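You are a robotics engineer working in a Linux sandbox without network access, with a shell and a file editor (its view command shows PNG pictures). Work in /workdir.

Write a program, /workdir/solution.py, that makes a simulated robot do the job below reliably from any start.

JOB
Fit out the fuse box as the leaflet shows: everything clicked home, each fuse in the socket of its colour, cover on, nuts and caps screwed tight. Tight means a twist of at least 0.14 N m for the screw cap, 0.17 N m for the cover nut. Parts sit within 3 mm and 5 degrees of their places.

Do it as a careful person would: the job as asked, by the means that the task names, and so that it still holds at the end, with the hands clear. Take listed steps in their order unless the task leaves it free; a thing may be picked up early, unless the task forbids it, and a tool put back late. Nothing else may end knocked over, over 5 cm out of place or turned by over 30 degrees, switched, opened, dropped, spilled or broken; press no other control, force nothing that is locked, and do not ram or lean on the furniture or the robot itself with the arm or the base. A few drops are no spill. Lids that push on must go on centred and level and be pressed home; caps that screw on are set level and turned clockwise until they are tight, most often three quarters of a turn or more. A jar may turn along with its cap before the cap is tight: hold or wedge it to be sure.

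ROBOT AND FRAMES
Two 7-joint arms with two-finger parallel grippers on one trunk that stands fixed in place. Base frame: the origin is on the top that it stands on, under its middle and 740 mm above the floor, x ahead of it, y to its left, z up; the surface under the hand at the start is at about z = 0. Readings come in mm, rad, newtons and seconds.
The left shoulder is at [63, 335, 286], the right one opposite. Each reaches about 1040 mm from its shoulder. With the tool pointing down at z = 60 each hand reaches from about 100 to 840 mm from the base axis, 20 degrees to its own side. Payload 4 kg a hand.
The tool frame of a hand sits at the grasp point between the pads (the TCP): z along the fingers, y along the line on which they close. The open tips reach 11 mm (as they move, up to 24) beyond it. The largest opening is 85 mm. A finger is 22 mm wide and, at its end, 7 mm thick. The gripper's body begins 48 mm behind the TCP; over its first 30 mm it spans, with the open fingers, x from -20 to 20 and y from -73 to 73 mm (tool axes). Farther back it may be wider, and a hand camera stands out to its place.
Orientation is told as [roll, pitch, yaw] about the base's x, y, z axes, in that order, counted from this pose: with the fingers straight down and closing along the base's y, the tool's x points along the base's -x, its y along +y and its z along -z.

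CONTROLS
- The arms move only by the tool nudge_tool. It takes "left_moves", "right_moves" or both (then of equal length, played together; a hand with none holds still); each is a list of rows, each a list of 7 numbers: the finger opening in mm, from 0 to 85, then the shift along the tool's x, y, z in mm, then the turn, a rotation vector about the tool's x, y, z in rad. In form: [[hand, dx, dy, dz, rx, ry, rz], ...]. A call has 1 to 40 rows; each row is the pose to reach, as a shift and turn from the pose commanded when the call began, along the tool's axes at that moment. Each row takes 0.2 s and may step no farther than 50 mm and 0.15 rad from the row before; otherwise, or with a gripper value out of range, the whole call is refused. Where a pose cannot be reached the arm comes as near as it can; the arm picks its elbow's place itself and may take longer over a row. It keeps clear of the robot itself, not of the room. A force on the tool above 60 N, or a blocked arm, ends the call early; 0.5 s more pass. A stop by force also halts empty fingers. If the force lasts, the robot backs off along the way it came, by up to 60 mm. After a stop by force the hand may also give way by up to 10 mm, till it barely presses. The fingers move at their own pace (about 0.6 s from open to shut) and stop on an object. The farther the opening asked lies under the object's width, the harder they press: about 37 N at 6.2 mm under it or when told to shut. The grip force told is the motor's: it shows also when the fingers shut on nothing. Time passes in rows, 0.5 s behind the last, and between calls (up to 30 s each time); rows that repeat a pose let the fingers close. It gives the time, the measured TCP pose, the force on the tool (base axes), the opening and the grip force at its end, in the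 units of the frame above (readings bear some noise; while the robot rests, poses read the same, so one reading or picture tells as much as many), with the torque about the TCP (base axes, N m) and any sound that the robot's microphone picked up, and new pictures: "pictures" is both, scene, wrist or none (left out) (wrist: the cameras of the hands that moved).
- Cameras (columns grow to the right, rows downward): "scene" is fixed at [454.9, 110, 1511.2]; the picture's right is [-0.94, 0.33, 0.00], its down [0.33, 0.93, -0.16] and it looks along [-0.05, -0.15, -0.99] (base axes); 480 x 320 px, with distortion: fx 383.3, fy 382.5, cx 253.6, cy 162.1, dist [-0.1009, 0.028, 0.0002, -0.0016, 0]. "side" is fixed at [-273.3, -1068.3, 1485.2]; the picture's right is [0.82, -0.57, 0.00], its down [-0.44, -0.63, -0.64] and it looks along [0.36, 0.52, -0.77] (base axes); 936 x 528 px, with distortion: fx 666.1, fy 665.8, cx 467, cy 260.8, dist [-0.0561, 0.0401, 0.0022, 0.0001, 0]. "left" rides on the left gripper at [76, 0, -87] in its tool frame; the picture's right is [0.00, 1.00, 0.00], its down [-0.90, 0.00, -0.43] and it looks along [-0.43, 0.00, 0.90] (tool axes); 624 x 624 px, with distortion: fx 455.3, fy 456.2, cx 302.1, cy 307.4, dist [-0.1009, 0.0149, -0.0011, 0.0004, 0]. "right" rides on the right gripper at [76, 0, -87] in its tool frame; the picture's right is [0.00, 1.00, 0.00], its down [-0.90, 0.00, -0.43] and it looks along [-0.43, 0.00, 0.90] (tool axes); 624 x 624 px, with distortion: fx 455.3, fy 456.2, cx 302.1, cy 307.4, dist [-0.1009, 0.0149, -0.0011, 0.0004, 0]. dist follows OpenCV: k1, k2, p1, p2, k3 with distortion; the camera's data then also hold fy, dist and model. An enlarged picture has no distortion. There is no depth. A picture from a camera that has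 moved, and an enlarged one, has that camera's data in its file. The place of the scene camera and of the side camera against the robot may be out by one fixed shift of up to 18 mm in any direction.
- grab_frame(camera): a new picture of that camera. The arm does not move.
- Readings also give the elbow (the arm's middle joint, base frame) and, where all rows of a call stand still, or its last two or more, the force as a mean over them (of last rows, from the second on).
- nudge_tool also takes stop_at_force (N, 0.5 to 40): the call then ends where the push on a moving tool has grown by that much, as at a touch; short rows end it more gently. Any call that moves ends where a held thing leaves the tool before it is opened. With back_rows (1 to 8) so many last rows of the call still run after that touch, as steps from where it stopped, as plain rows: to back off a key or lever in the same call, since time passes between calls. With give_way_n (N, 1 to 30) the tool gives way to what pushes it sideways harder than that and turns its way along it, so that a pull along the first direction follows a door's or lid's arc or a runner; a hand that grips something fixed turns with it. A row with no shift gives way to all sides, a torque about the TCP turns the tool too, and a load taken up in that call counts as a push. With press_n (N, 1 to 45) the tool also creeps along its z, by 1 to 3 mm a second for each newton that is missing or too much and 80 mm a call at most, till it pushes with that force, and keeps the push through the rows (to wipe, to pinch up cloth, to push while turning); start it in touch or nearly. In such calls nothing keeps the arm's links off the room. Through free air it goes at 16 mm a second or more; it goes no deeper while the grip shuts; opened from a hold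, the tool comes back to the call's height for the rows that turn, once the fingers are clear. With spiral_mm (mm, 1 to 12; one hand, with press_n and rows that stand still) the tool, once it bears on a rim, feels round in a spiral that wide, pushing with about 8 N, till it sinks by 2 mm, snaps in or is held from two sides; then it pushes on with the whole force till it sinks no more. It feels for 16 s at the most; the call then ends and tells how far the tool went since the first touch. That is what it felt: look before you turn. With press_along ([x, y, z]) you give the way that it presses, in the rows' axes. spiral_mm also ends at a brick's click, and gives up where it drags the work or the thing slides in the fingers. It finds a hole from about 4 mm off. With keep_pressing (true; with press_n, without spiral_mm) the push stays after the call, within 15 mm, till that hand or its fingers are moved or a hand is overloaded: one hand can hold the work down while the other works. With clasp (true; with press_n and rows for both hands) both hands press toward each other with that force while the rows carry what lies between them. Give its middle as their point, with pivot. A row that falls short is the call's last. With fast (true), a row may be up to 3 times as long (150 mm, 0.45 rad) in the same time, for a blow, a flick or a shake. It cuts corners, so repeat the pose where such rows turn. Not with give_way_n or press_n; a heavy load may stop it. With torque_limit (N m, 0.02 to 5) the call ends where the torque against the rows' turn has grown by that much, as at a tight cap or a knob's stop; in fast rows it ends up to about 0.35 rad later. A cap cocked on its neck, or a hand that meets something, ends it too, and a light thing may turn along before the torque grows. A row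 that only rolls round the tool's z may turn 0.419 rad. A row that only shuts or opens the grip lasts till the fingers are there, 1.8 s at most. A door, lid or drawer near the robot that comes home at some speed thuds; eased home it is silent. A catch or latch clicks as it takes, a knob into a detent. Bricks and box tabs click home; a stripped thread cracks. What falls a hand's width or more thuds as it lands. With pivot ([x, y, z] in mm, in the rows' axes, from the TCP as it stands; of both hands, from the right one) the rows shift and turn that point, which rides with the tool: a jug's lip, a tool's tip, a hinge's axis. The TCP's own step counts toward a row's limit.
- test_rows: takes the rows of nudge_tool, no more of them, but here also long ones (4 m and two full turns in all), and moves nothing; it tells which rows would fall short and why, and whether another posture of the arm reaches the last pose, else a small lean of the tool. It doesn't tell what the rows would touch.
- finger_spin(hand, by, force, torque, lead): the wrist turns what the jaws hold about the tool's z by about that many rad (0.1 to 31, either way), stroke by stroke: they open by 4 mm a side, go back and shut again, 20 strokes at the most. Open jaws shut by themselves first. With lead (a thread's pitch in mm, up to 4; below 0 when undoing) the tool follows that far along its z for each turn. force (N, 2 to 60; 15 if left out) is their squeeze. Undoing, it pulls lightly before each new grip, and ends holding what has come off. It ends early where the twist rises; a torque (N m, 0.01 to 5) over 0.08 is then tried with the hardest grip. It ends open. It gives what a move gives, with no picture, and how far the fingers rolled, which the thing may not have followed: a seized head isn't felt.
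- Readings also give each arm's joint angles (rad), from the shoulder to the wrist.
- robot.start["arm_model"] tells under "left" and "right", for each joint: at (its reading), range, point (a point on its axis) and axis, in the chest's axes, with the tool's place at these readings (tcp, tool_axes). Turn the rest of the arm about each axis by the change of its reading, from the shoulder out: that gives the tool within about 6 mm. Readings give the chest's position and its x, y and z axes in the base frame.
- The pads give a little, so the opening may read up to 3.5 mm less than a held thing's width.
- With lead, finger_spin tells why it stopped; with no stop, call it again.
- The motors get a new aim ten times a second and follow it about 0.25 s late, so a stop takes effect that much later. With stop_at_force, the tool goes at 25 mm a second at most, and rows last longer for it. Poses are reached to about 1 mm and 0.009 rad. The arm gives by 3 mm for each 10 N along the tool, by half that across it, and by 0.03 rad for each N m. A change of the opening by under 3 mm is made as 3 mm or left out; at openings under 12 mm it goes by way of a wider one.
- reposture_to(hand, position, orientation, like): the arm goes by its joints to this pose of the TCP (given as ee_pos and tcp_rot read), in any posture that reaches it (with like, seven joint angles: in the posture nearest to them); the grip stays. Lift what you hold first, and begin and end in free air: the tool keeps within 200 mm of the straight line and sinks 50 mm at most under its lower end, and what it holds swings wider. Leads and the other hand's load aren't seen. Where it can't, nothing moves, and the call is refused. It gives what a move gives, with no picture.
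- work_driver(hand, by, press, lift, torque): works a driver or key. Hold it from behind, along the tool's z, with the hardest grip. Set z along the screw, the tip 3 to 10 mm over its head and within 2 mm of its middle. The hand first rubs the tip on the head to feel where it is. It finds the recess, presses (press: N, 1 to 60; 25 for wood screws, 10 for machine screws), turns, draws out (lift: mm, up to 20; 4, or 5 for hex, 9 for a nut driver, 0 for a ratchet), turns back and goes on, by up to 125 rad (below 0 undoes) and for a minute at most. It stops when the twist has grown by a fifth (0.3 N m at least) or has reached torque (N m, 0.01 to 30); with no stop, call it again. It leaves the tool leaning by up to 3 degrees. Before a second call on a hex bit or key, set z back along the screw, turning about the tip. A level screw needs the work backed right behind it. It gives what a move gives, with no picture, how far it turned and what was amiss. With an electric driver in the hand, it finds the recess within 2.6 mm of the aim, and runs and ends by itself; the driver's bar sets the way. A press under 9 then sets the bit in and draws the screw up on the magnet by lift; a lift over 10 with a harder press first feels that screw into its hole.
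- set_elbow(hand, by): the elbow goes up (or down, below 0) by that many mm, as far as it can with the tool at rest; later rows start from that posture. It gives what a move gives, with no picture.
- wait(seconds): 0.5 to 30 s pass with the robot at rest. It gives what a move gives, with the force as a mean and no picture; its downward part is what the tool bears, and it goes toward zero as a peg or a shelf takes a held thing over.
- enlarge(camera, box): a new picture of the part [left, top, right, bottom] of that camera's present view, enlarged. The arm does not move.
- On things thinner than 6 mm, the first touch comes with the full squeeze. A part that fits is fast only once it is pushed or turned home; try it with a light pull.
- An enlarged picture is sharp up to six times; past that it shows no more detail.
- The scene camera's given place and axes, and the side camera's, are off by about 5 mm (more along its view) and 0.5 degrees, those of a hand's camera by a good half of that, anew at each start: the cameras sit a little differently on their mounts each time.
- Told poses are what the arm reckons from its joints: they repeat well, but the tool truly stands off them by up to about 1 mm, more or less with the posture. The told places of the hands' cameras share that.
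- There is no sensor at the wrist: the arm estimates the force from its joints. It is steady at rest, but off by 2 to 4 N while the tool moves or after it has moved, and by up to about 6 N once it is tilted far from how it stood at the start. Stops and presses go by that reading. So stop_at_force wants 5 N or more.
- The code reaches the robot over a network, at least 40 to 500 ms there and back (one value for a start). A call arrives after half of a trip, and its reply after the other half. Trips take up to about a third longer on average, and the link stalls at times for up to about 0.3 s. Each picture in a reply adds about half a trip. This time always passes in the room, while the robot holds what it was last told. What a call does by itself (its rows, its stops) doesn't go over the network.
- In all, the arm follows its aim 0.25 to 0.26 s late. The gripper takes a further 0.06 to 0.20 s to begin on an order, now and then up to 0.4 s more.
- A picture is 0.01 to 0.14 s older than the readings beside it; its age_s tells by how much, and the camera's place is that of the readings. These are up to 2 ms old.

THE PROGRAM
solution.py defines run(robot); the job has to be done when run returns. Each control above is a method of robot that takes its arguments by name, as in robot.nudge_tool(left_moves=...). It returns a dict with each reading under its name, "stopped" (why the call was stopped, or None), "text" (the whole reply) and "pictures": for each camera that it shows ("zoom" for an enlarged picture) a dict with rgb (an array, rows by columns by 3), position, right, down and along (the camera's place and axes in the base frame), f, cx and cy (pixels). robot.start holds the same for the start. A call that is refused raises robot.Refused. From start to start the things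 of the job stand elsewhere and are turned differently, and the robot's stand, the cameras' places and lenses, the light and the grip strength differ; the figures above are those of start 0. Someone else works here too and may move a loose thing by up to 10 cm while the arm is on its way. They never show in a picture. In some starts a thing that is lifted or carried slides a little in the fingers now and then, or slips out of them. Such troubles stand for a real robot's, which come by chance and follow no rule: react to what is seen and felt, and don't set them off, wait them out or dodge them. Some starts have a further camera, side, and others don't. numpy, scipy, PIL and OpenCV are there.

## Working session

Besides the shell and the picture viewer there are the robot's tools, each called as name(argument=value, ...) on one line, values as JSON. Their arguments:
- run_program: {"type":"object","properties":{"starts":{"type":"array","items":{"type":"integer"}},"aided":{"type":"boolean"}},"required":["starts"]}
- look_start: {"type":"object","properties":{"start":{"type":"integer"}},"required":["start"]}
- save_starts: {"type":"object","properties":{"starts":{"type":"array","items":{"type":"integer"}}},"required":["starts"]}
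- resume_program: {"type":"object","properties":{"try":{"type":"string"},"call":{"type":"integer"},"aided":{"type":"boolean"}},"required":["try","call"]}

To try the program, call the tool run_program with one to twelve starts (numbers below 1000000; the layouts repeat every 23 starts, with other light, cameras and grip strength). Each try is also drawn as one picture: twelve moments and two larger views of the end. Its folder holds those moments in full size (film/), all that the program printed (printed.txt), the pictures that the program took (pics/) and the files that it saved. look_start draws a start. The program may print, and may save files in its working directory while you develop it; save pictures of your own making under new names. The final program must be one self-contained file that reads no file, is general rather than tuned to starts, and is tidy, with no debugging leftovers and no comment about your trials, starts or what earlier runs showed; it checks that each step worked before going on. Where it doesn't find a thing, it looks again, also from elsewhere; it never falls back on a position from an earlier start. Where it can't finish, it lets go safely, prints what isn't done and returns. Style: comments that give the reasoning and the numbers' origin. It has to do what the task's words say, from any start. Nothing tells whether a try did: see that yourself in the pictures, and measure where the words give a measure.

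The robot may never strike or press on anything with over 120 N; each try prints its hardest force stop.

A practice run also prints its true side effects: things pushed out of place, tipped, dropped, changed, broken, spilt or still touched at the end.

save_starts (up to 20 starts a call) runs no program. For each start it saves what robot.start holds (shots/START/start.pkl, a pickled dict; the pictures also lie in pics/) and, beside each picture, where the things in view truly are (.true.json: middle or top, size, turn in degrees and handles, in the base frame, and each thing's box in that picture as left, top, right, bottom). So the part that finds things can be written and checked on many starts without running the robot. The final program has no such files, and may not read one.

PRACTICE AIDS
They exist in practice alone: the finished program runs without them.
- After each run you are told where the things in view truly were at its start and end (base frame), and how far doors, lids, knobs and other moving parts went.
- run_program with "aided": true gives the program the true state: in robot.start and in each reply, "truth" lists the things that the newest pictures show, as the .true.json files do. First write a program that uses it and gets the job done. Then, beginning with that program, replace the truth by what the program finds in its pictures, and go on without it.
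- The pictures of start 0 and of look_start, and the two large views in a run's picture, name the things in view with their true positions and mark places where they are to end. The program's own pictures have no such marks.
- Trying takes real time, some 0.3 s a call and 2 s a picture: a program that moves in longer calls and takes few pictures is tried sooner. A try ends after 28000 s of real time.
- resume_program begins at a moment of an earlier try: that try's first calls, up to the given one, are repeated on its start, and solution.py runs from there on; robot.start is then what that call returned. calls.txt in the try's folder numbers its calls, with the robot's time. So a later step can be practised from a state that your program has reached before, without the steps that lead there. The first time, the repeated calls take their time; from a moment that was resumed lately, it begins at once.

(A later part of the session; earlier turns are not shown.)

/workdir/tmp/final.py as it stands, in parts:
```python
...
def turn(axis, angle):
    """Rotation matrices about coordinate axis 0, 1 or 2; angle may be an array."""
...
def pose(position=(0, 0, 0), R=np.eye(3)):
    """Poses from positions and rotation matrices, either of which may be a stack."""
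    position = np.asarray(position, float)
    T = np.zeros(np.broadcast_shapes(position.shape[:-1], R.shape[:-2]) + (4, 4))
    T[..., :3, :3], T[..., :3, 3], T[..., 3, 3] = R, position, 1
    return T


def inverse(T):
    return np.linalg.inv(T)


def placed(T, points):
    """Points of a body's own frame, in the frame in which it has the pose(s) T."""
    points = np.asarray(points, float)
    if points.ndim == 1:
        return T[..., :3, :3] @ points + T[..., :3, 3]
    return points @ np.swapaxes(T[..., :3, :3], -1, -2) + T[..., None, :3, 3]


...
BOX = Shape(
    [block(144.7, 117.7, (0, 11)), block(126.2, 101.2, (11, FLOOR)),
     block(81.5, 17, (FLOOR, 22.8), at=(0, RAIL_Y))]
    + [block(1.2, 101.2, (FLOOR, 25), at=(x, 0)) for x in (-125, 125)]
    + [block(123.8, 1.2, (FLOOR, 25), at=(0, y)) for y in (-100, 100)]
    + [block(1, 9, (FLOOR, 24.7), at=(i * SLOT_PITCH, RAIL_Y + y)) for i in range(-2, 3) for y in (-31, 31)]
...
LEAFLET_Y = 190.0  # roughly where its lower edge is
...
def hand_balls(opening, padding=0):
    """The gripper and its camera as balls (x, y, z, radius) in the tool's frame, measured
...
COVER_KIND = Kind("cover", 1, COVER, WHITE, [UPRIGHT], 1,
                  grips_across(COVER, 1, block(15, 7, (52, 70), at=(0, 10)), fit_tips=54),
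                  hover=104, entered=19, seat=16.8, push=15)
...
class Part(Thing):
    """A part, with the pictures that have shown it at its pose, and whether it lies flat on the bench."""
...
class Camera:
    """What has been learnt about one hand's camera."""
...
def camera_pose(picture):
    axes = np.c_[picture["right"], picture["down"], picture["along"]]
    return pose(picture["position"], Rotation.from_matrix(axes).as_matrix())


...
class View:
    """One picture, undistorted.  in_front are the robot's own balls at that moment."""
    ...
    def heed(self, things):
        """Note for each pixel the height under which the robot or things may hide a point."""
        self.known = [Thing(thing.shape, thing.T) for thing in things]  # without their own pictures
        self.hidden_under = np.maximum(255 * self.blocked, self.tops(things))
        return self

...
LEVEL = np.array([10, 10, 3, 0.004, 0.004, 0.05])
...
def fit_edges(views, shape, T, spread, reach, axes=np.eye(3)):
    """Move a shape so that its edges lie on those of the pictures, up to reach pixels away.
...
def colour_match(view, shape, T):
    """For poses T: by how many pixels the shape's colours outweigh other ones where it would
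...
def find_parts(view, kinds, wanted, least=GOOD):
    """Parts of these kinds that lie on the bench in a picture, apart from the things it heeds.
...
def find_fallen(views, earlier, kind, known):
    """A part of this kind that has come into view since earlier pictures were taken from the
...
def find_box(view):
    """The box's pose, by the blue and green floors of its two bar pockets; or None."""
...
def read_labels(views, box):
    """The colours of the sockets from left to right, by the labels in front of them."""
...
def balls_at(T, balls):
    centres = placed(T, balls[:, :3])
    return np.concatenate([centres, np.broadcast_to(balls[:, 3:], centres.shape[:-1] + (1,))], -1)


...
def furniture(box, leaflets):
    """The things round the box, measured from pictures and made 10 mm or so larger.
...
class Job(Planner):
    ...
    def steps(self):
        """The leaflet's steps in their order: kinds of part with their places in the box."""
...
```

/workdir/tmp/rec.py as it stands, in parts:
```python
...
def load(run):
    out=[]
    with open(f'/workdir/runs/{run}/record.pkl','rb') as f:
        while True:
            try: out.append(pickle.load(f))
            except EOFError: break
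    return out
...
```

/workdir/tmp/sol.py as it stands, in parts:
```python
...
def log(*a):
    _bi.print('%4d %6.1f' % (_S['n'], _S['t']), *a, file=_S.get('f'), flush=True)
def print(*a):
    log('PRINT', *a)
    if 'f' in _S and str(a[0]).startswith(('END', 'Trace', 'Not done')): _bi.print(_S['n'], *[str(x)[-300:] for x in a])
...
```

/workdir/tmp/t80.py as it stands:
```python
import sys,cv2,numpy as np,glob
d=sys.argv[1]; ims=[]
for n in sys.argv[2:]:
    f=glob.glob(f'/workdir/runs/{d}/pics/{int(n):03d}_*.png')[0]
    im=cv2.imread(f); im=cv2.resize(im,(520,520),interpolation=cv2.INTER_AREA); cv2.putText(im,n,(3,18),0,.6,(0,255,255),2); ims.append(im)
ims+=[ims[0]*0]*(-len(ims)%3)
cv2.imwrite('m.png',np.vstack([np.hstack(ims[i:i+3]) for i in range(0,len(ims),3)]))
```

```bash
cd /workdir/tmp; cat rec.py; cat vw.py; cat ../src/f_room.py; ls ../runs/036_start4608/pics; grep -h -A3 "  held" ../runs/02[78]*/log.txt ../runs/034*/log.txt | head -0; python - <<'E'
import glob,re
rows=[]
for f in sorted(glob.glob('/workdir/runs/02[5-8]*/log.txt')+glob.glob('/workdir/runs/034*/log.txt')):
    step=None; cur=None
    for l in open(f):
        if 'STEP' in l: step=l.split('STEP')[1].split('real')[0].strip()
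        if step and 'bar' in step:
            if '  held' in l: cur=[f.split('/')[-2],step[:5],l.split('held')[1].strip()]; rows.append(cur)
            elif cur and any(w in l for w in (' tight',' touch ',' spiral ',' pressed ',' crown')): cur.append(' '.join(l.split()[2:])[:42])
import numpy as np
for r in rows:
    if not any(x.startswith('tight') for x in r) or any(x.startswith(('spiral','crown')) for x in r): print(r)
print(len(rows))
E
```

```text
import pickle, sys, numpy as np, cv2
def load(run):
    out=[]
    with open(f'/workdir/runs/{run}/record.pkl','rb') as f:
        while True:
            try: out.append(pickle.load(f))
            except EOFError: break
    return out
def pic(reply, cam):
    p=dict(reply['pictures'][cam]); p['rgb']=cv2.imdecode(p['rgb'], cv2.IMREAD_UNCHANGED); return p
def show(rec,a,b):
    for i in range(a,min(b+1,len(rec))):
        name,k,r=rec[i]
        hand='left' if (k.get('hand')=='left' or 'left_moves' in k or k.get('camera')=='left') else 'right'
        kk={x:(('%d rows last %s'%(len(v),np.round(v[-1],2).tolist())) if x.endswith('_moves') else np.round(v,2).tolist() if isinstance(v,list) else v) for x,v in k.items() if x not in('like','hand','camera')}
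        if isinstance(r,str): print(i,name,hand,kk,'REFUSED',r); continue
        if name in('grab_frame','enlarge'): print(i,name,hand); continue
        print(i,name[:5],hand,kk,'\n      t',r.get('time_s'),'pos',r.get(hand+'_ee_pos'),'rot',r.get(hand+'_tcp_rot'),'F',r.get(hand+'_force'),'open',r.get(hand+'_opening'),r.get(hand+'_finger_force'),'|',r.get('stopped'),r.get('heard'))
if __name__=='__main__':
    show(load(sys.argv[1]),int(sys.argv[2]),int(sys.argv[3]))
"""views from a recorded run, with the run's calibration (parsed from printed.txt)"""
import re
from vt import *
from rec import load, pic
class Run:
    def __init__(s, run):
        s.rec=load(run); s.new=int(run[:3])>18; import os; f=f'/workdir/runs/{run}/log.txt'; s.text=open(f if os.path.exists(f) else f'/workdir/runs/{run}/printed.txt').read(); s.cam={h:Camera() for h in HANDS}; s.box={}
        for m in re.finditer(r'(\d+) +[\d.]+ +mount \[(.*?)\] \[(.*?)\] box \[(.*?)\]',s.text.split('EXTRA')[0]):
            h=s.rec[int(m[1])][1]['camera']; f=lambda t:np.array(t.split(),float)
            s.cam[h].mount=pose(f(m[2]),Rotation.from_rotvec(f(m[3])/1000).as_matrix()); s.box[h]=f(m[4])
        for i,(n,k,r) in enumerate(s.rec[:40]):
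            if n=='grab_frame': s.view(i)
    def tool(s,i,h=None):
        h=h or s.rec[i][1]['camera']
        while isinstance(s.rec[i][2],str) or h+'_ee_pos' not in s.rec[i][2]: i-=1
        r=s.rec[i][2]; return pose(r[h+'_ee_pos'],rpy(r[h+'_tcp_rot'])), r[h+'_opening']
    def view(s,i):
        h=s.rec[i][1]['camera']; T,o=s.tool(i)
        return View(s.pic(i),s.cam[h],balls_at(T,hand_balls(o)))
    def pic(s,i):
        h=s.rec[i][1]['camera']; p=pic(s.rec[i][2],h)
        if s.new: p['position']=placed(s.tool(i)[0],(inverse(s.tool(0,h)[0])@camera_pose(s.rec[0][2]['pictures'][h]))[:3,3])
        return p
def crop(v,things,centre,half=100,k=3,others=()):
    im=draw(v,things,k); u=(v.project(centre)*k).astype(int); im=cv2.copyMakeBorder(im,*[half*k]*4,cv2.BORDER_CONSTANT)
    return im[u[1]:u[1]+2*half*k,u[0]:u[0]+2*half*k]
# ------------------------------------------------------------------------------ the room

# The robot's camera mast between the arms, as balls: foot, bracket, leaning pole and head.
MAST = np.array([(0, 0, z, 50) for z in (5, 40)]
                + [(x, y, 97, 26) for x in range(-110, 66, 25) for y in (-12, 12)]
                + [(-23 - 0.237 * z, 0, 110 + z, 26) for z in range(0, 650, 25)]
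                + [(-135, 0, 830, 80)], float)
BENCH_TOP = Thing(Body([block(3000, 3000, (-100, 0))]), np.eye(4))
# Routes keep 15 mm over this, and so over any loose part that isn't where it is believed to be.
CLUTTER = Thing(BENCH_TOP.shape, pose(70 * UP))

# The bench's free top in the box's frame; the box is screwed to it.  Beyond it lie a wall at
# the left and at the back, and another job's things at the right.
BENCH_X, BENCH_Y = (-605, 800), (-432, 405)


def furniture(box, leaflets):
    """The things round the box, measured from pictures and made 10 mm or so larger.
    leaflets are the poses at which the leaflet stands, or may stand."""
    rack = block((201, 384), (50, 98), (0, 33))  # the empty fuse rack
    beyond = [block((-900, BENCH_X[0]), 1500, (0, 2000)), block(1500, (BENCH_Y[1], 700), (0, 2000)),
              block((BENCH_X[1], 1500), BENCH_Y, (0, 350))]
    board = Body([block(219, (-10, 12), (0, 312))])
    stand = Body([block(219, (0, 198), (0, 6)), block(130, (115, 198), (0, 200))])  # a plate and a strut
    return ([Thing(BOX, box)] + [Thing(Body([solid]), box) for solid in (rack, *beyond)]
            + [Thing(board, T @ LEAFLET_LEAN) for T in leaflets] + [Thing(stand, T) for T in leaflets])


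# Till the box is found, the arms keep over the leaflet's height and clear of the walls as
# they would be if the robot stood as near to them as the bench allows.
UNKNOWN_ROOM = [Thing(Body([solid]), np.eye(4)) for solid in (
    block((250, 1500), 1500, (0, 320)), block((630, 1500), 1500, (0, 2000)),
    block(1500, (420, 1500), (0, 2000)))]


def gap(balls, things, spheres, enough=30.0):
    """The least distance of each set of balls (... x count x 4) from things and from spheres
    (other balls); larger distances than enough are told as enough."""
    centres, radii = balls[..., :3], balls[..., 3]
    reach = radii.max() + enough
    least = np.full(radii.shape, enough)
    for thing in things_near(things, centres, reach):
        least = np.minimum(least, thing.distance(centres, radii + enough) - radii)
    low, high = centres.reshape(-1, 3).min(0), centres.reshape(-1, 3).max(0)
    for sphere in spheres[length(spheres[:, :3] - spheres[:, :3].clip(low, high)) < spheres[:, 3] + reach]:
        least = np.minimum(least, length(centres - sphere[:3]) - radii - sphere[3])
    return least.min(-1)


def gap_between(balls, others):
    """The least distance between two sets of balls (count x ... x 4), for each count."""
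    a, b = balls[:, :, None], others[:, None]
    return (length(a[..., :3] - b[..., :3]) - a[..., 3] - b[..., 3]).min((1, 2))


def in_sight(eye, points, balls):
    """Whether the lines from eye to points pass all balls."""
    rays = unit(points - eye)
    along = rays @ (balls[:, :3] - eye).T
    passes = length(balls[:, :3] - eye) ** 2 - along ** 2 > balls[:, 3] ** 2
    return (passes | (along < 0) | (along > length(points - eye)[:, None])).all(1)


211_right.json
211_right.png
211_scene.json
211_scene.png
212_right.json
212_right.png
213_zoom.json
213_zoom.png
['026_start200', 'earth', '[ 0.75  0.17 -1.12] [ 0.  0. -0.] support 0.66', 'tight [ 0.03 0.15 -0. ] support 0.66', 'touch 21.7 [ 0.6 -0.2] grip 14.0 False', 'spiral 18.0 [-0.8 -0.4] it sank and bears ', 'pressed 17.9 [-0.7 -0.5] [-2. 0.2 2.7] Fal', 'crown touched 1.5', 'crown pressed 0.1 [-5.8 2.5 39.7] True']
['026_start200', 'neutr', '[ 0.28 -0.03 -2.54] [0. 0. 0.] support 0.67', 'touch 19.6 [0.2 0.4] grip 14.0 False', 'spiral 19.9 [ 0.4 -0.5] it sank and bears ']
['026_start200', 'neutr', '[-0.2  -0.1   0.39] [ 0.  0. -0.] support 0.69', 'tight [ 0.09 -0.11 0. ] support 0.68', 'touch 19.8 [0.2 0.2] grip 14.0 False', 'spiral 19.6 [-0.4 -0.4] it sank and bears ']
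['026_start200', 'neutr', '[-0.13  0.09  0.35] [0. 0. 0.] support 0.68', 'tight [0.13 0.09 0. ] support 0.68', 'touch 19.7 [0.2 0.1] grip 14.0 False', 'spiral 19.9 [ 0.4 -0.5] it sank and bears ']
['026_start200', 'neutr', '[ 0.75 -0.1  -2.13] [ 0. -0.  0.] support 0.70', 'touch 19.2 [0.3 0.2] grip 14.0 False', 'pressed 19.2 [0.3 0.2] [ 0.6 -0.4 3.9] Fal', 'crown touched 1.5', 'crown pressed 0.2 [ -6.3 -15.8 42.3] True']
['026_start201', 'earth', '[-0.33  0.32 -1.83] [-0.   0.   0.1] support 0.67', 'touch 19.0 [-0.1 -0.1] grip 13.9 False', 'pressed 17.9 [-0.3 -0.3] [-5.4 -9.1 32.7] ']
['026_start201', 'neutr', '[ 0.76  0.52 -2.16] [0.  0.  0.1] support 0.72', 'touch 19.4 [0.1 0.3] grip 13.9 False', 'spiral 18.1 [ 0.5 -1.2] it sank and bears ']
['026_start202', 'earth', '[-1.24  0.04  2.27] [-0.   0.   0.1] support 0.66', 'touch 19.4 [0.5 0.8] grip 13.9 False', 'spiral 13.7 [-2.6 0.1] it sank and bears a']
['026_start203', 'earth', '[-1.97  0.17  2.4 ] [-0.   0.   0.1] support 0.72', 'touch 19.8 [ 0.2 -0.3] grip 14.0 False', 'spiral 13.8 [-2.5 0.4] it sank and bears a']
['026_start203', 'neutr', '[ 0.27  0.23 -2.7 ] [ 0. -0. -0.] support 0.75', 'touch 19.7 [-0. 0.4] grip 14.0 False', 'spiral 18.4 [-0.3 0.8] it sank and bears a']
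['026_start204', 'earth', '[0.09 0.13 0.25] [ 0.  -0.  -0.1] support 0.58', 'tight [ 0.38 0.12 -0. ] support 0.61', 'touch 20.5 [-1. 0.2] grip 14.1 False', 'spiral 16.4 [-1.4 0.4] it sank and bears a']
['026_start204', 'neutr', '[0.89 0.27 0.94] [-0. -0.  0.] support 0.69', 'tight [1.6 0.36 0. ] support 0.70', 'touch 23.3 [0.1 0. ] grip 14.1 False', 'spiral 19.3 [ 1.2 -0.1] it sank and bears ']
['026_start205', 'earth', '[-1.67  0.18  2.57] [ 0.   0.  -0.1] support 0.69', 'touch 19.6 [-0.1 -0. ] grip 14.0 False', 'spiral 15.3 [-3.4 -0.8] it sank and bears ', 'pressed 15.2 [-3.4 -0.9] [-0.4 -0.1 2.6] F', 'crown touched 1.7', 'crown pressed 0.7 [-7.1 10.8 41.8] True']
['026_start205', 'neutr', '[ 0.26 -0.15 -0.47] [ 0. -0.  0.] support 0.69', 'tight [-0.11 -0.19 -0. ] support 0.67', 'touch 21.6 [ 0.3 -0.1] grip 14.0 False', 'spiral 17.8 [-1.7 -0.4] it sank and bears ', 'pressed 17.8 [-1.4 -0.5] [-0.6 0.1 2.6] Fa', 'crown touched 1.8', 'crown pressed 0.5 [-7.6 4.2 45.4] True']
['026_start206', 'earth', '[-1.14  0.07  2.03] [-0.  -0.   0.1] support 0.70', 'touch 19.7 [-0.3 -0.4] grip 13.9 False', 'spiral 14.3 [-2.3 -0. ] it sank and bears ']
['026_start206', 'neutr', '[ 0.66  0.13 -1.12] [ 0. -0. -0.] support 0.68', 'tight [-0.22 0.09 -0. ] support 0.66', 'touch 19.3 [-1.1 0.1] grip 13.9 False', 'spiral 16.1 [-1.3 -1.1] it sank and bears ']
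['026_start208', 'earth', '[1.01 0.5  1.54] [ 0. -0.  0.] support 0.67', 'touch 21.1 [ 0.3 -0.1] grip 14.0 False', 'spiral 18.0 [ 0.3 -0. ] it sank and bears ']
['026_start209', 'earth', '[-1.54 -0.97  1.85] [-0.   0.   0.1] support 0.67', 'touch 19.9 [ 0.4 -0. ] grip 14.1 False', 'spiral 14.2 [-2. 0.2] it sank and bears ag']
['026_start209', 'neutr', '[-0.33  0.06 -2.43] [ 0.  0. -0.] support 0.72', 'touch 19.9 [-0.4 -0.3] grip 14.1 False', 'spiral 18.4 [-0.3 0.1] it sank and bears a']
['027_start201', 'earth', '[-0.28  0.52 -1.92] [0. 0. 0.] support 0.69', 'touch 19.2 [-0.1 -0.1] grip 13.9 False', 'pressed 18.1 [-0.3 -0.1] [-3.4 -8.2 32.1] ']
['027_start201', 'neutr', '[ 0.28  0.34 -0.75] [ 0.  -0.   0.1] support 0.74', 'tight [-0.18 0.34 -0. ] support 0.68', 'touch 20.5 [-0.5 0.6] grip 13.9 False', 'spiral 16.0 [-1.4 -0.2] it sank and bears ']
['027_start203', 'earth', '[ 1.16  0.49 -2.29] [0.  0.  0.1] support 0.64', 'touch 19.5 [ 0.5 -0.1] grip 14.0 False', 'spiral 18.7 [-0.1 0.1] it sank and bears a']
['027_start203', 'neutr', '[ 0.57  0.59 -1.82] [ 0. -0.  0.] support 0.67', 'touch 19.3 [0.1 0.1] grip 14.0 False', 'pressed 18.0 [-0.1 -0.2] [-5.3 -9.1 32.8] ']
['027_start206', 'earth', '[ 0.26 -0.25 -1.38] [0. 0. 0.] support 0.63', 'tight [-0.74 -0.33 -0. ] support 0.70', 'touch 20.3 [-0.6 0.3] grip 13.9 False', 'spiral 16.1 [-1.3 -0.7] it sank and bears ']
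['027_start208', 'earth', '[ 1.25 -0.56 -2.07] [-0. -0.  0.] support 0.78', 'touch 19.8 [-0.2 -0. ] grip 14.0 False', 'spiral 18.3 [-0. 0.7] it sank and bears ag']
['027_start208', 'neutr', '[0.74 0.53 2.37] [-0. -0.  0.] support 0.69', 'touch 19.6 [0.2 0.4] grip 14.0 False', 'spiral 19.4 [-0.2 -0.1] False']
['027_start208', 'neutr', '[-0.09 -0.03  0.49] [ 0.  0. -0.] support 0.70', 'tight [ 0.27 -0.02 0. ] support 0.70', 'touch 19.5 [ 0.4 -0.1] grip 14.0 False', 'spiral 18.0 [ 0.6 -1.4] it sank and bears ']
['027_start210', 'earth', '[-1.83  0.38  2.13] [-0.  0. -0.] support 0.67', 'touch 18.8 [-1.4 -0.7] grip 14.0 False', 'pressed 14.3 [-1.9 0.3] [-8.4 -3.8 32.2] T']
['027_start210', 'neutr', '[ 0.75  0.28 -1.89] [ 0. -0. -0.] support 0.67', 'touch 20.8 [-0. 0.3] grip 14.0 False', 'spiral 17.7 [-0.1 -0.7] it sank and bears ']
['027_start211', 'earth', '[ 0.15 -0.06 -2.55] [ 0.  0. -0.] support 0.66', 'touch 19.5 [-0.1 -0.1] grip 14.1 False', 'spiral 18.1 [-0.5 -1.5] it sank and bears ']
['027_start211', 'neutr', '[-1.29 -0.3   1.65] [-0.   0.   0.1] support 0.67', 'touch 18.6 [-1. 0.4] grip 14.1 False', 'pressed 13.9 [-2.3 -0.2] [-8.6 -0.3 31.5] ']
['027_start212', 'earth', '[-0.82  0.01  2.53] [-0.  -0.  -0.1] support 0.70', 'touch 19.3 [ 0.1 -0.1] grip 14.1 False', 'spiral 13.6 [-2.6 -0.1] it sank and bears ']
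['027_start213', 'earth', '[-0.07 -0.26  4.3 ] [-0. -0.  0.] support 0.70', 'touch 17.4 [-0.5 -0.1] grip 14.1 False', 'pressed 16.1 [-1.1 0.3] [-6.9 -7.8 32.5] T']
['027_start213', 'neutr', '[ 0.68 -0.29 -2.08] [ 0. -0.  0.] support 0.71', 'touch 19.3 [ 0.5 -0.2] grip 14.1 False', 'pressed 18.1 [ 0.1 -0.4] [ -5.7 -15.2 30.3']
['027_start214', 'earth', '[-0.4  -0.01 -0.68] [ 0. -0.  0.] support 0.70', 'tight [-1.02 0.01 -0. ] support 0.69', 'touch 22.2 [0.8 0.6] grip 14.0 False', 'spiral 16.5 [-1.6 -0. ] it sank and bears ']
['027_start214', 'neutr', '[ 0.71  0.39 -1.79] [ 0.  0. -0.] support 0.76', 'touch 19.0 [-0.1 0.4] grip 14.0 False', 'pressed 17.6 [0.4 0.2] [-5.4 -9.2 31.7] Tr']
['027_start215', 'earth', '[-1.89  0.16  2.54] [-0.  0.  0.] support 0.69', 'touch 19.2 [0.1 0.3] grip 14.0 False', 'pressed 15.3 [-0.4 0.5] [-7.3 -4.7 31.2] F', 'crown touched 4.0', 'crown pressed 3.6 [-9.5 -6.9 41.8] False']
['027_start215', 'earth', '[-1.41  0.51  1.37] [ 0.  0. -0.] support 0.67', 'tight [-0.07 0.56 0. ] support 0.61', 'touch 20.1 [ 0.2 -0.5] grip 14.4 False', 'spiral 16.5 [ 0.5 -0.8] it sank and bears ']
['027_start215', 'neutr', '[ 0.53  0.4  -2.2 ] [ 0. -0.  0.] support 0.76', 'touch 19.5 [ 0.3 -0. ] grip 14.0 False', 'spiral 18.1 [0.3 1.4] it sank and bears ag']
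['028_start230', 'earth', '[ 1.4  -0.51 -2.46] [-0. -0.  0.] support 0.65', 'touch 19.7 [-0.3 -0.2] grip 14.1 False', 'spiral 18.7 [ 0.1 -0.8] it sank and bears ']
['028_start231', 'earth', '[-0.95  0.02  0.84] [-0.  0. -0.] support 0.70', 'tight [-0.5 -0.09 -0. ] support 0.60', 'touch 19.8 [-0.9 -0.5] grip 14.0 False', 'spiral 15.7 [-1.4 0. ] it sank and bears a']
['028_start235', 'earth', '[ 0.99 -0.22 -1.33] [ 0. -0.  0.] support 0.70', 'tight [ 0.08 -0.25 -0. ] support 0.63', 'touch 20.6 [-0.5 -0.4] grip 14.1 False', 'spiral 16.7 [-1. 1.1] it sank and bears ag']
['028_start239', 'earth', '[-1.5   0.34  1.9 ] [ 0. -0.  0.] support 0.74', 'touch 19.0 [-1. 0.4] grip 14.0 False', 'pressed 13.8 [-2.4 -0.3] [-8.7 1.9 33.6] T']
['028_start239', 'neutr', '[ 1.04  0.37 -1.99] [-0. -0. -0.] support 0.75', 'touch 22.0 [0.4 0.5] grip 14.0 False', 'spiral 18.2 [0. 0.] it sank and bears agai']
['028_start240', 'earth', '[ 1.22  0.62 -2.56] [ 0.  -0.  -0.1] support 0.68', 'touch 19.3 [-0.4 0.1] grip 14.1 False', 'pressed 18.3 [-0.4 0.2] [-4.4 -7. 32.7] Tr']
['028_start241', 'earth', '[ 0.73 -0.1  -1.79] [ 0. -0.  0.] support 0.70', 'touch 19.1 [-0.2 0.3] grip 13.9 False', 'pressed 17.8 [-0.1 0.2] [-4.8 14.2 30.4] T']
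['028_start241', 'neutr', '[ 0.47 -0.17 -2.38] [-0.  -0.   0.1] support 0.68', 'touch 19.0 [-0.1 -0.1] grip 13.9 False', 'pressed 17.8 [-0.3 -0.2] [-3.1 -2.7 30.8] ']
['028_start243', 'earth', '[-0.62 -0.02  3.9 ] [ 0.   0.  -0.1] support 0.63', 'touch 20.2 [0.3 0.4] grip 14.0 False', 'spiral 16.1 [-0.4 -1.2] it sank and bears ']
['028_start243', 'neutr', '[ 0.96 -0.1  -1.83] [ 0. -0.  0.] support 0.73', 'touch 18.9 [0.2 0.2] grip 14.0 False', 'pressed 17.7 [-0.1 0.1] [-4.5 -8.6 31.9] T']
['028_start248', 'earth', '[-0.26  0.15 -2.15] [0. 0. 0.] support 0.72', 'touch 19.2 [0. 0.2] grip 14.1 False', 'pressed 17.8 [-0.3 0.3] [-6.4 -8. 31.2] Tr']
['028_start248', 'neutr', '[ 0.42  0.09 -2.42] [0. 0. 0.] support 0.71', 'touch 21.9 [0.6 0.1] grip 14.1 False', 'spiral 17.9 [ 0.3 -0.3] it sank and bears ']
['028_start250', 'earth', '[ 0.75  0.38 -2.04] [-0. -0.  0.] support 0.69', 'touch 21.8 [ 0.3 -0.4] grip 14.0 False', 'spiral 18.0 [-0.2 0.3] it sank and bears a']
['034_start1000', 'earth', '[-0.96  0.11  1.87] [-0. -0.  0.] support 0.73', 'touch 18.4 [-1.4 -0.3] grip 14.1 False', 'pressed 18.1 [-1.6 -0.6] [-6.5 12.1 32.1] ', 'crown touched 1.3', 'crown pressed -0.1 [-6. 14.7 41.8] True']
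['034_start1000', 'neutr', '[ 0.87 -0.17 -2.65] [-0. -0.  0.] support 0.62', 'touch 19.4 [0.1 0.1] grip 14.1 False', 'spiral 18.3 [ 0.4 -1.2] it sank and bears ']
['034_start1001', 'earth', '[ 0.26  0.19 -1.15] [-0. -0.  0.] support 0.72', 'tight [-0.71 0.17 -0. ] support 0.66', 'touch 20.8 [0.5 0.4] grip 14.0 False', 'spiral 16.3 [ 1.3 -0. ] it sank and bears ']
['034_start1001', 'neutr', '[ 1.36  0.01 -0.09] [ 0. -0.  0.] support 0.67', 'tight [ 1.2 -0. 0. ] support 0.65', 'touch 20.3 [-0.5 0.2] grip 14.0 False', 'spiral 16.5 [-1. -1.] it sank and bears ag']
['034_start1021', 'earth', '[ 0.18  0.21 -2.82] [0. 0. 0.] support 0.66', 'touch 19.7 [0.6 0. ] grip 14.1 False', 'spiral 18.4 [0.1 0.5] it sank and bears ag']
['034_start1021', 'neutr', '[ 1.06  0.46 -1.98] [-0.  -0.   0.1] support 0.75', 'touch 22.3 [0.8 0.6] grip 14.1 False', 'spiral 18.1 [ 0.1 -0.3] it sank and bears ']
['034_start1034', 'earth', '[ 0.84  0.98 -1.08] [-0.   0.   0.1] support 0.70', 'tight [-0.04 0.92 -0. ] support 0.64', 'touch 21.3 [-0.1 -0.8] grip 14.0 False', 'spiral 16.6 [-1.1 -1.5] it sank and bears ']
['034_start1042', 'earth', '[ 0.03  0.2  -0.86] [ 0.  -0.   0.1] support 0.69', 'tight [-0.6 0.18 -0. ] support 0.68', 'touch 21.7 [0.5 1.4] grip 13.9 False', 'spiral 16.1 [-1.8 -0.2] it sank and bears ']
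['034_start1071', 'earth', '[-1.17 -0.74  2.41] [-0. -0.  0.] support 0.65', 'touch 19.8 [0.6 0.1] grip 14.0 False', 'spiral 14.2 [-3.6 0.2] it sank and bears a']
['034_start1071', 'neutr', '[ 1.58 -0.56 -2.53] [-0. -0. -0.] support 0.68', 'touch 20.4 [ 0.3 -0.2] grip 14.0 False', 'spiral 19.1 [ 0.5 -1. ] it sank and bears ']
['034_start1075', 'earth', '[ 0.49  0.04 -0.39] [-0. -0.  0.] support 0.71', 'tight [ 0.22 0.03 -0. ] support 0.68', 'touch 20.4 [-0.7 0.3] grip 13.9 False', 'spiral 16.8 [-1.2 -1. ] it sank and bears ']
['034_start1084', 'neutr', '[ 0.96 -0.03 -1.29] [-0. -0.  0.] support 0.67', 'tight [ 0.02 -0.06 -0. ] support 0.62', 'touch 20.1 [-0.7 -0.3] grip 14.0 False', 'spiral 16.3 [-1.1 -1.5] it sank and bears ']
['034_start1099', 'earth', '[-0.42  0.47 -1.45] [0. 0. 0.] support 0.66', 'tight [-1.47 0.43 -0. ] support 0.70', 'touch 20.6 [-0.5 0.5] grip 13.9 False', 'spiral 16.3 [-1.3 -0.1] it sank and bears ']
['034_start243', 'earth', '[ 0.52 -0.09 -1.61] [0. 0. 0.] support 0.74', 'touch 18.9 [-0.5 0.4] grip 14.0 False', 'pressed 17.4 [-0.6 0.4] [-5.4 -6.9 31.7] T']
['034_start243', 'neutr', '[ 0.42  0.03 -0.87] [ 0. -0. -0.] support 0.74', 'tight [-0.09 0.02 -0. ] support 0.63', 'touch 20.3 [-0.8 0.7] grip 14.0 False', 'spiral 16.2 [-1.6 -0.1] it sank and bears ']
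84
```

```bash
cd /workdir/tmp; cat vt.py | head -40; cat > t81.py <<'E'
import json,sys,time
exec(open('final.py').read())
d='/workdir/runs/035_start4616/pics/'
cam=Camera()
CP=pose([76,0,-87],Rotation.from_matrix(np.c_[[0,1,0],[-.9032,0,-.4292],[-.4292,0,.9032]]).as_matrix())
def V(n):
    p=json.load(open(f'{d}{n:03d}_left.json')); p['rgb']=cv2.imread(f'{d}{n:03d}_left.png')[:,:,::-1].copy()
    T=camera_pose(p)@inverse(CP)
    return View(p,cam,balls_at(T,hand_balls(85)))
vs={n:V(n) for n in (29,33,36,38,41)}
box=find_box(vs[38]); print(box[:3,3])
vs.update({n:V(n) for n in (569,571,583,585,587,589,591,593,595,598,600,602,604,606,608,610,613,615,617,619)})
box,s=fit_edges([vs[38],vs[41]],BOX,box,LEVEL,6); print(box[:3,3],s)
box=pose(box[:3,3]*[1,1,0],turn(2,np.arctan2(box[1,0],box[0,0])))
class J: pass
j=J(); j.box=box; j.socket_colours=read_labels([vs[38],vs[41]],box)
parts=[Part(k,T) for k,T in Job.steps(j)[:13]]
known=furniture(box,[box@pose((0,LEAFLET_Y,0))])+parts
np.set_printoptions(precision=2,suppress=True)
for a,b in ((583,585),(587,589),(591,593),(600,602),(604,606),(608,610),(615,617)):
    t=time.time(); views=[vs[a],vs[b]]
    for v in views: print(a,'  find_parts',[(p.kind.name,p.centre,p.quality) for p in find_parts(v.heed(known),[COVER_KIND],lambda p:np.ones(len(p),bool))])
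    p=find_fallen(views,[vs[569],vs[571]],COVER_KIND,known)
    print(a,b,p and (p.centre,placed(inverse(box),p.centre),p.T[:3,2],p.quality,[colour_match(v,p.shape,p.T)[2] for v in p.views]),time.time()-t)
print([(p.centre,p.quality) for p in find_parts(vs[619].heed(known),[COVER_KIND],lambda p:np.ones(len(p),bool))])
E
python t81.py; python t80.py 035_start4616 569 571 591 593 595 598 608 610 613
```

```text
import sys,pickle,json,time
sys.path.insert(0,'/workdir/tmp')
from sol import *
from builtins import print
np.set_printoptions(precision=2,suppress=True,linewidth=170)
def rpy(r): return Rotation.from_euler('xyz',r).as_matrix()@TOOL_DOWN
def handballs(p,R,op):
    b=hand_balls(op); return np.c_[placed(pose(p,R),b[:,:3]),b[:,3]]
def startview(n,h,cam=None):
    st=pickle.load(open(f'/workdir/shots/{n}/start.pkl','rb'))
    return View(st['pictures'][h],cam or Camera(),handballs(st[h+'_ee_pos'],rpy(st[h+'_tcp_rot']),85))
def shotview(s,cam=None): return View(s['pic'],cam or Camera(),handballs(*s['pose'],s['opening']))
PAL=np.array([[0,0,255],[0,255,0],[255,0,0],[0,220,255],[0,0,0],[255,255,255],[120,0,120]])
def classim(v):
    im=(v.maps[:7,...,None]/100*PAL[:,None,None]).max(0); im[v.wood]=np.maximum(im[v.wood],[20,50,70]); return im.astype(np.uint8)
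def draw(v,things,k=1,mask=True):
    im=np.clip(v.smooth[:,:,::-1]/SHADES,0,255).astype(np.uint8).copy()
    if mask:
        c,_=cv2.findContours(v.blocked,cv2.RETR_LIST,cv2.CHAIN_APPROX_NONE); cv2.drawContours(im,c,-1,(0,255,0),1)
    im=cv2.resize(im,None,fx=k,fy=k,interpolation=cv2.INTER_CUBIC)
    for t in things:
        P=placed(t.T,t.shape.outline(placed(inverse(t.T),v.eye))[0]); P=P[v.unhidden(P,things)]
        for u in ((v.project(P)+.5)*k-.5).round().astype(int): im[max(u[1],0):u[1]+1+(k>1 or v.focal[0]>900)*(1+(v.focal[0]>900)),max(u[0],0):u[0]+1+(k>1 or v.focal[0]>900)*(1+(v.focal[0]>900))]=(255,0,255)
        if hasattr(t,'kind'): u=(v.project(t.centre)*k).astype(int); cv2.putText(im,'%s %.2f'%(t.kind.name[:9],t.quality),(int(u[0])-20,int(u[1])-14*k),0,.42,(255,255,0),1)
    return im
def sheet(ims,nc,sz=None,out='/workdir/tmp/m.png'):
    if sz: ims=[cv2.resize(i,(sz,sz),interpolation=cv2.INTER_AREA) for i in ims]
    ims=list(ims)+[ims[0]*0]*(-len(ims)%nc); cv2.imwrite(out,np.vstack([np.hstack(ims[i:i+nc]) for i in range(0,len(ims),nc)]))
[325.32510287 212.70863377   3.67423592]
[325.1436626  212.73054596   3.81606526] 0.6358672826543469
583   find_parts []
583   find_parts []
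583 585 (array([297.07, 445.51, 215.16]), array([-232.87,  -27.32,  215.16]), array([ 0.07,  0.98, -0.17]), np.float64(0.9642857142857143), [np.float64(0.0003887641535271576), np.float64(0.018063827941600597)]) 11.826154708862305
587   find_parts []
587   find_parts []
587 589 (array([330.31, 491.6 , 160.67]), array([-278.85,    6.08,  160.67]), array([-0.56,  0.79, -0.25]), np.float64(0.8402341539119913), [np.float64(0.0), np.float64(0.03298184756482369)]) 8.227419137954712
591   find_parts []
591   find_parts []
591 593 (array([335.52, 487.96, 159.79]), array([-275.2 ,   11.28,  159.79]), array([-0.3 ,  0.95, -0.08]), np.float64(0.8378378378378378), [np.float64(0.0), np.float64(0.03766174057321224)]) 11.318826913833618
600   find_parts []
600   find_parts []
600 602 (array([330.24, 462.38, 183.51]), array([-249.63,    5.91,  183.51]), array([-0.26,  0.97,  0.01]), np.float64(0.8181818181818182), [np.float64(0.0), np.float64(0.023076250964738376)]) 12.140898704528809
604   find_parts []
604   find_parts []
604 606 None 3.7423527240753174
608   find_parts []
608   find_parts []
608 610 (array([329.58, 584.87, -63.41]), array([-372.13,    5.65,  -63.41]), array([-0.75,  0.07,  0.65]), np.float64(0.17123287671232876), [np.float64(0.0), np.float64(0.12590361831207603)]) 11.021857976913452
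615   find_parts []
615   find_parts []
615 617 (array([325.78, 602.62,  40.63]), array([-389.88,    1.91,   40.63]), array([ 0.02, -0.02,  1.  ]), np.float64(0.7492537313432835), [np.float64(0.1165891985346523), np.float64(0.7569890900402768)]) 21.999560832977295
[(array([326.1 , 603.7 ,  35.09]), np.float64(0.8041543026706232))]
```

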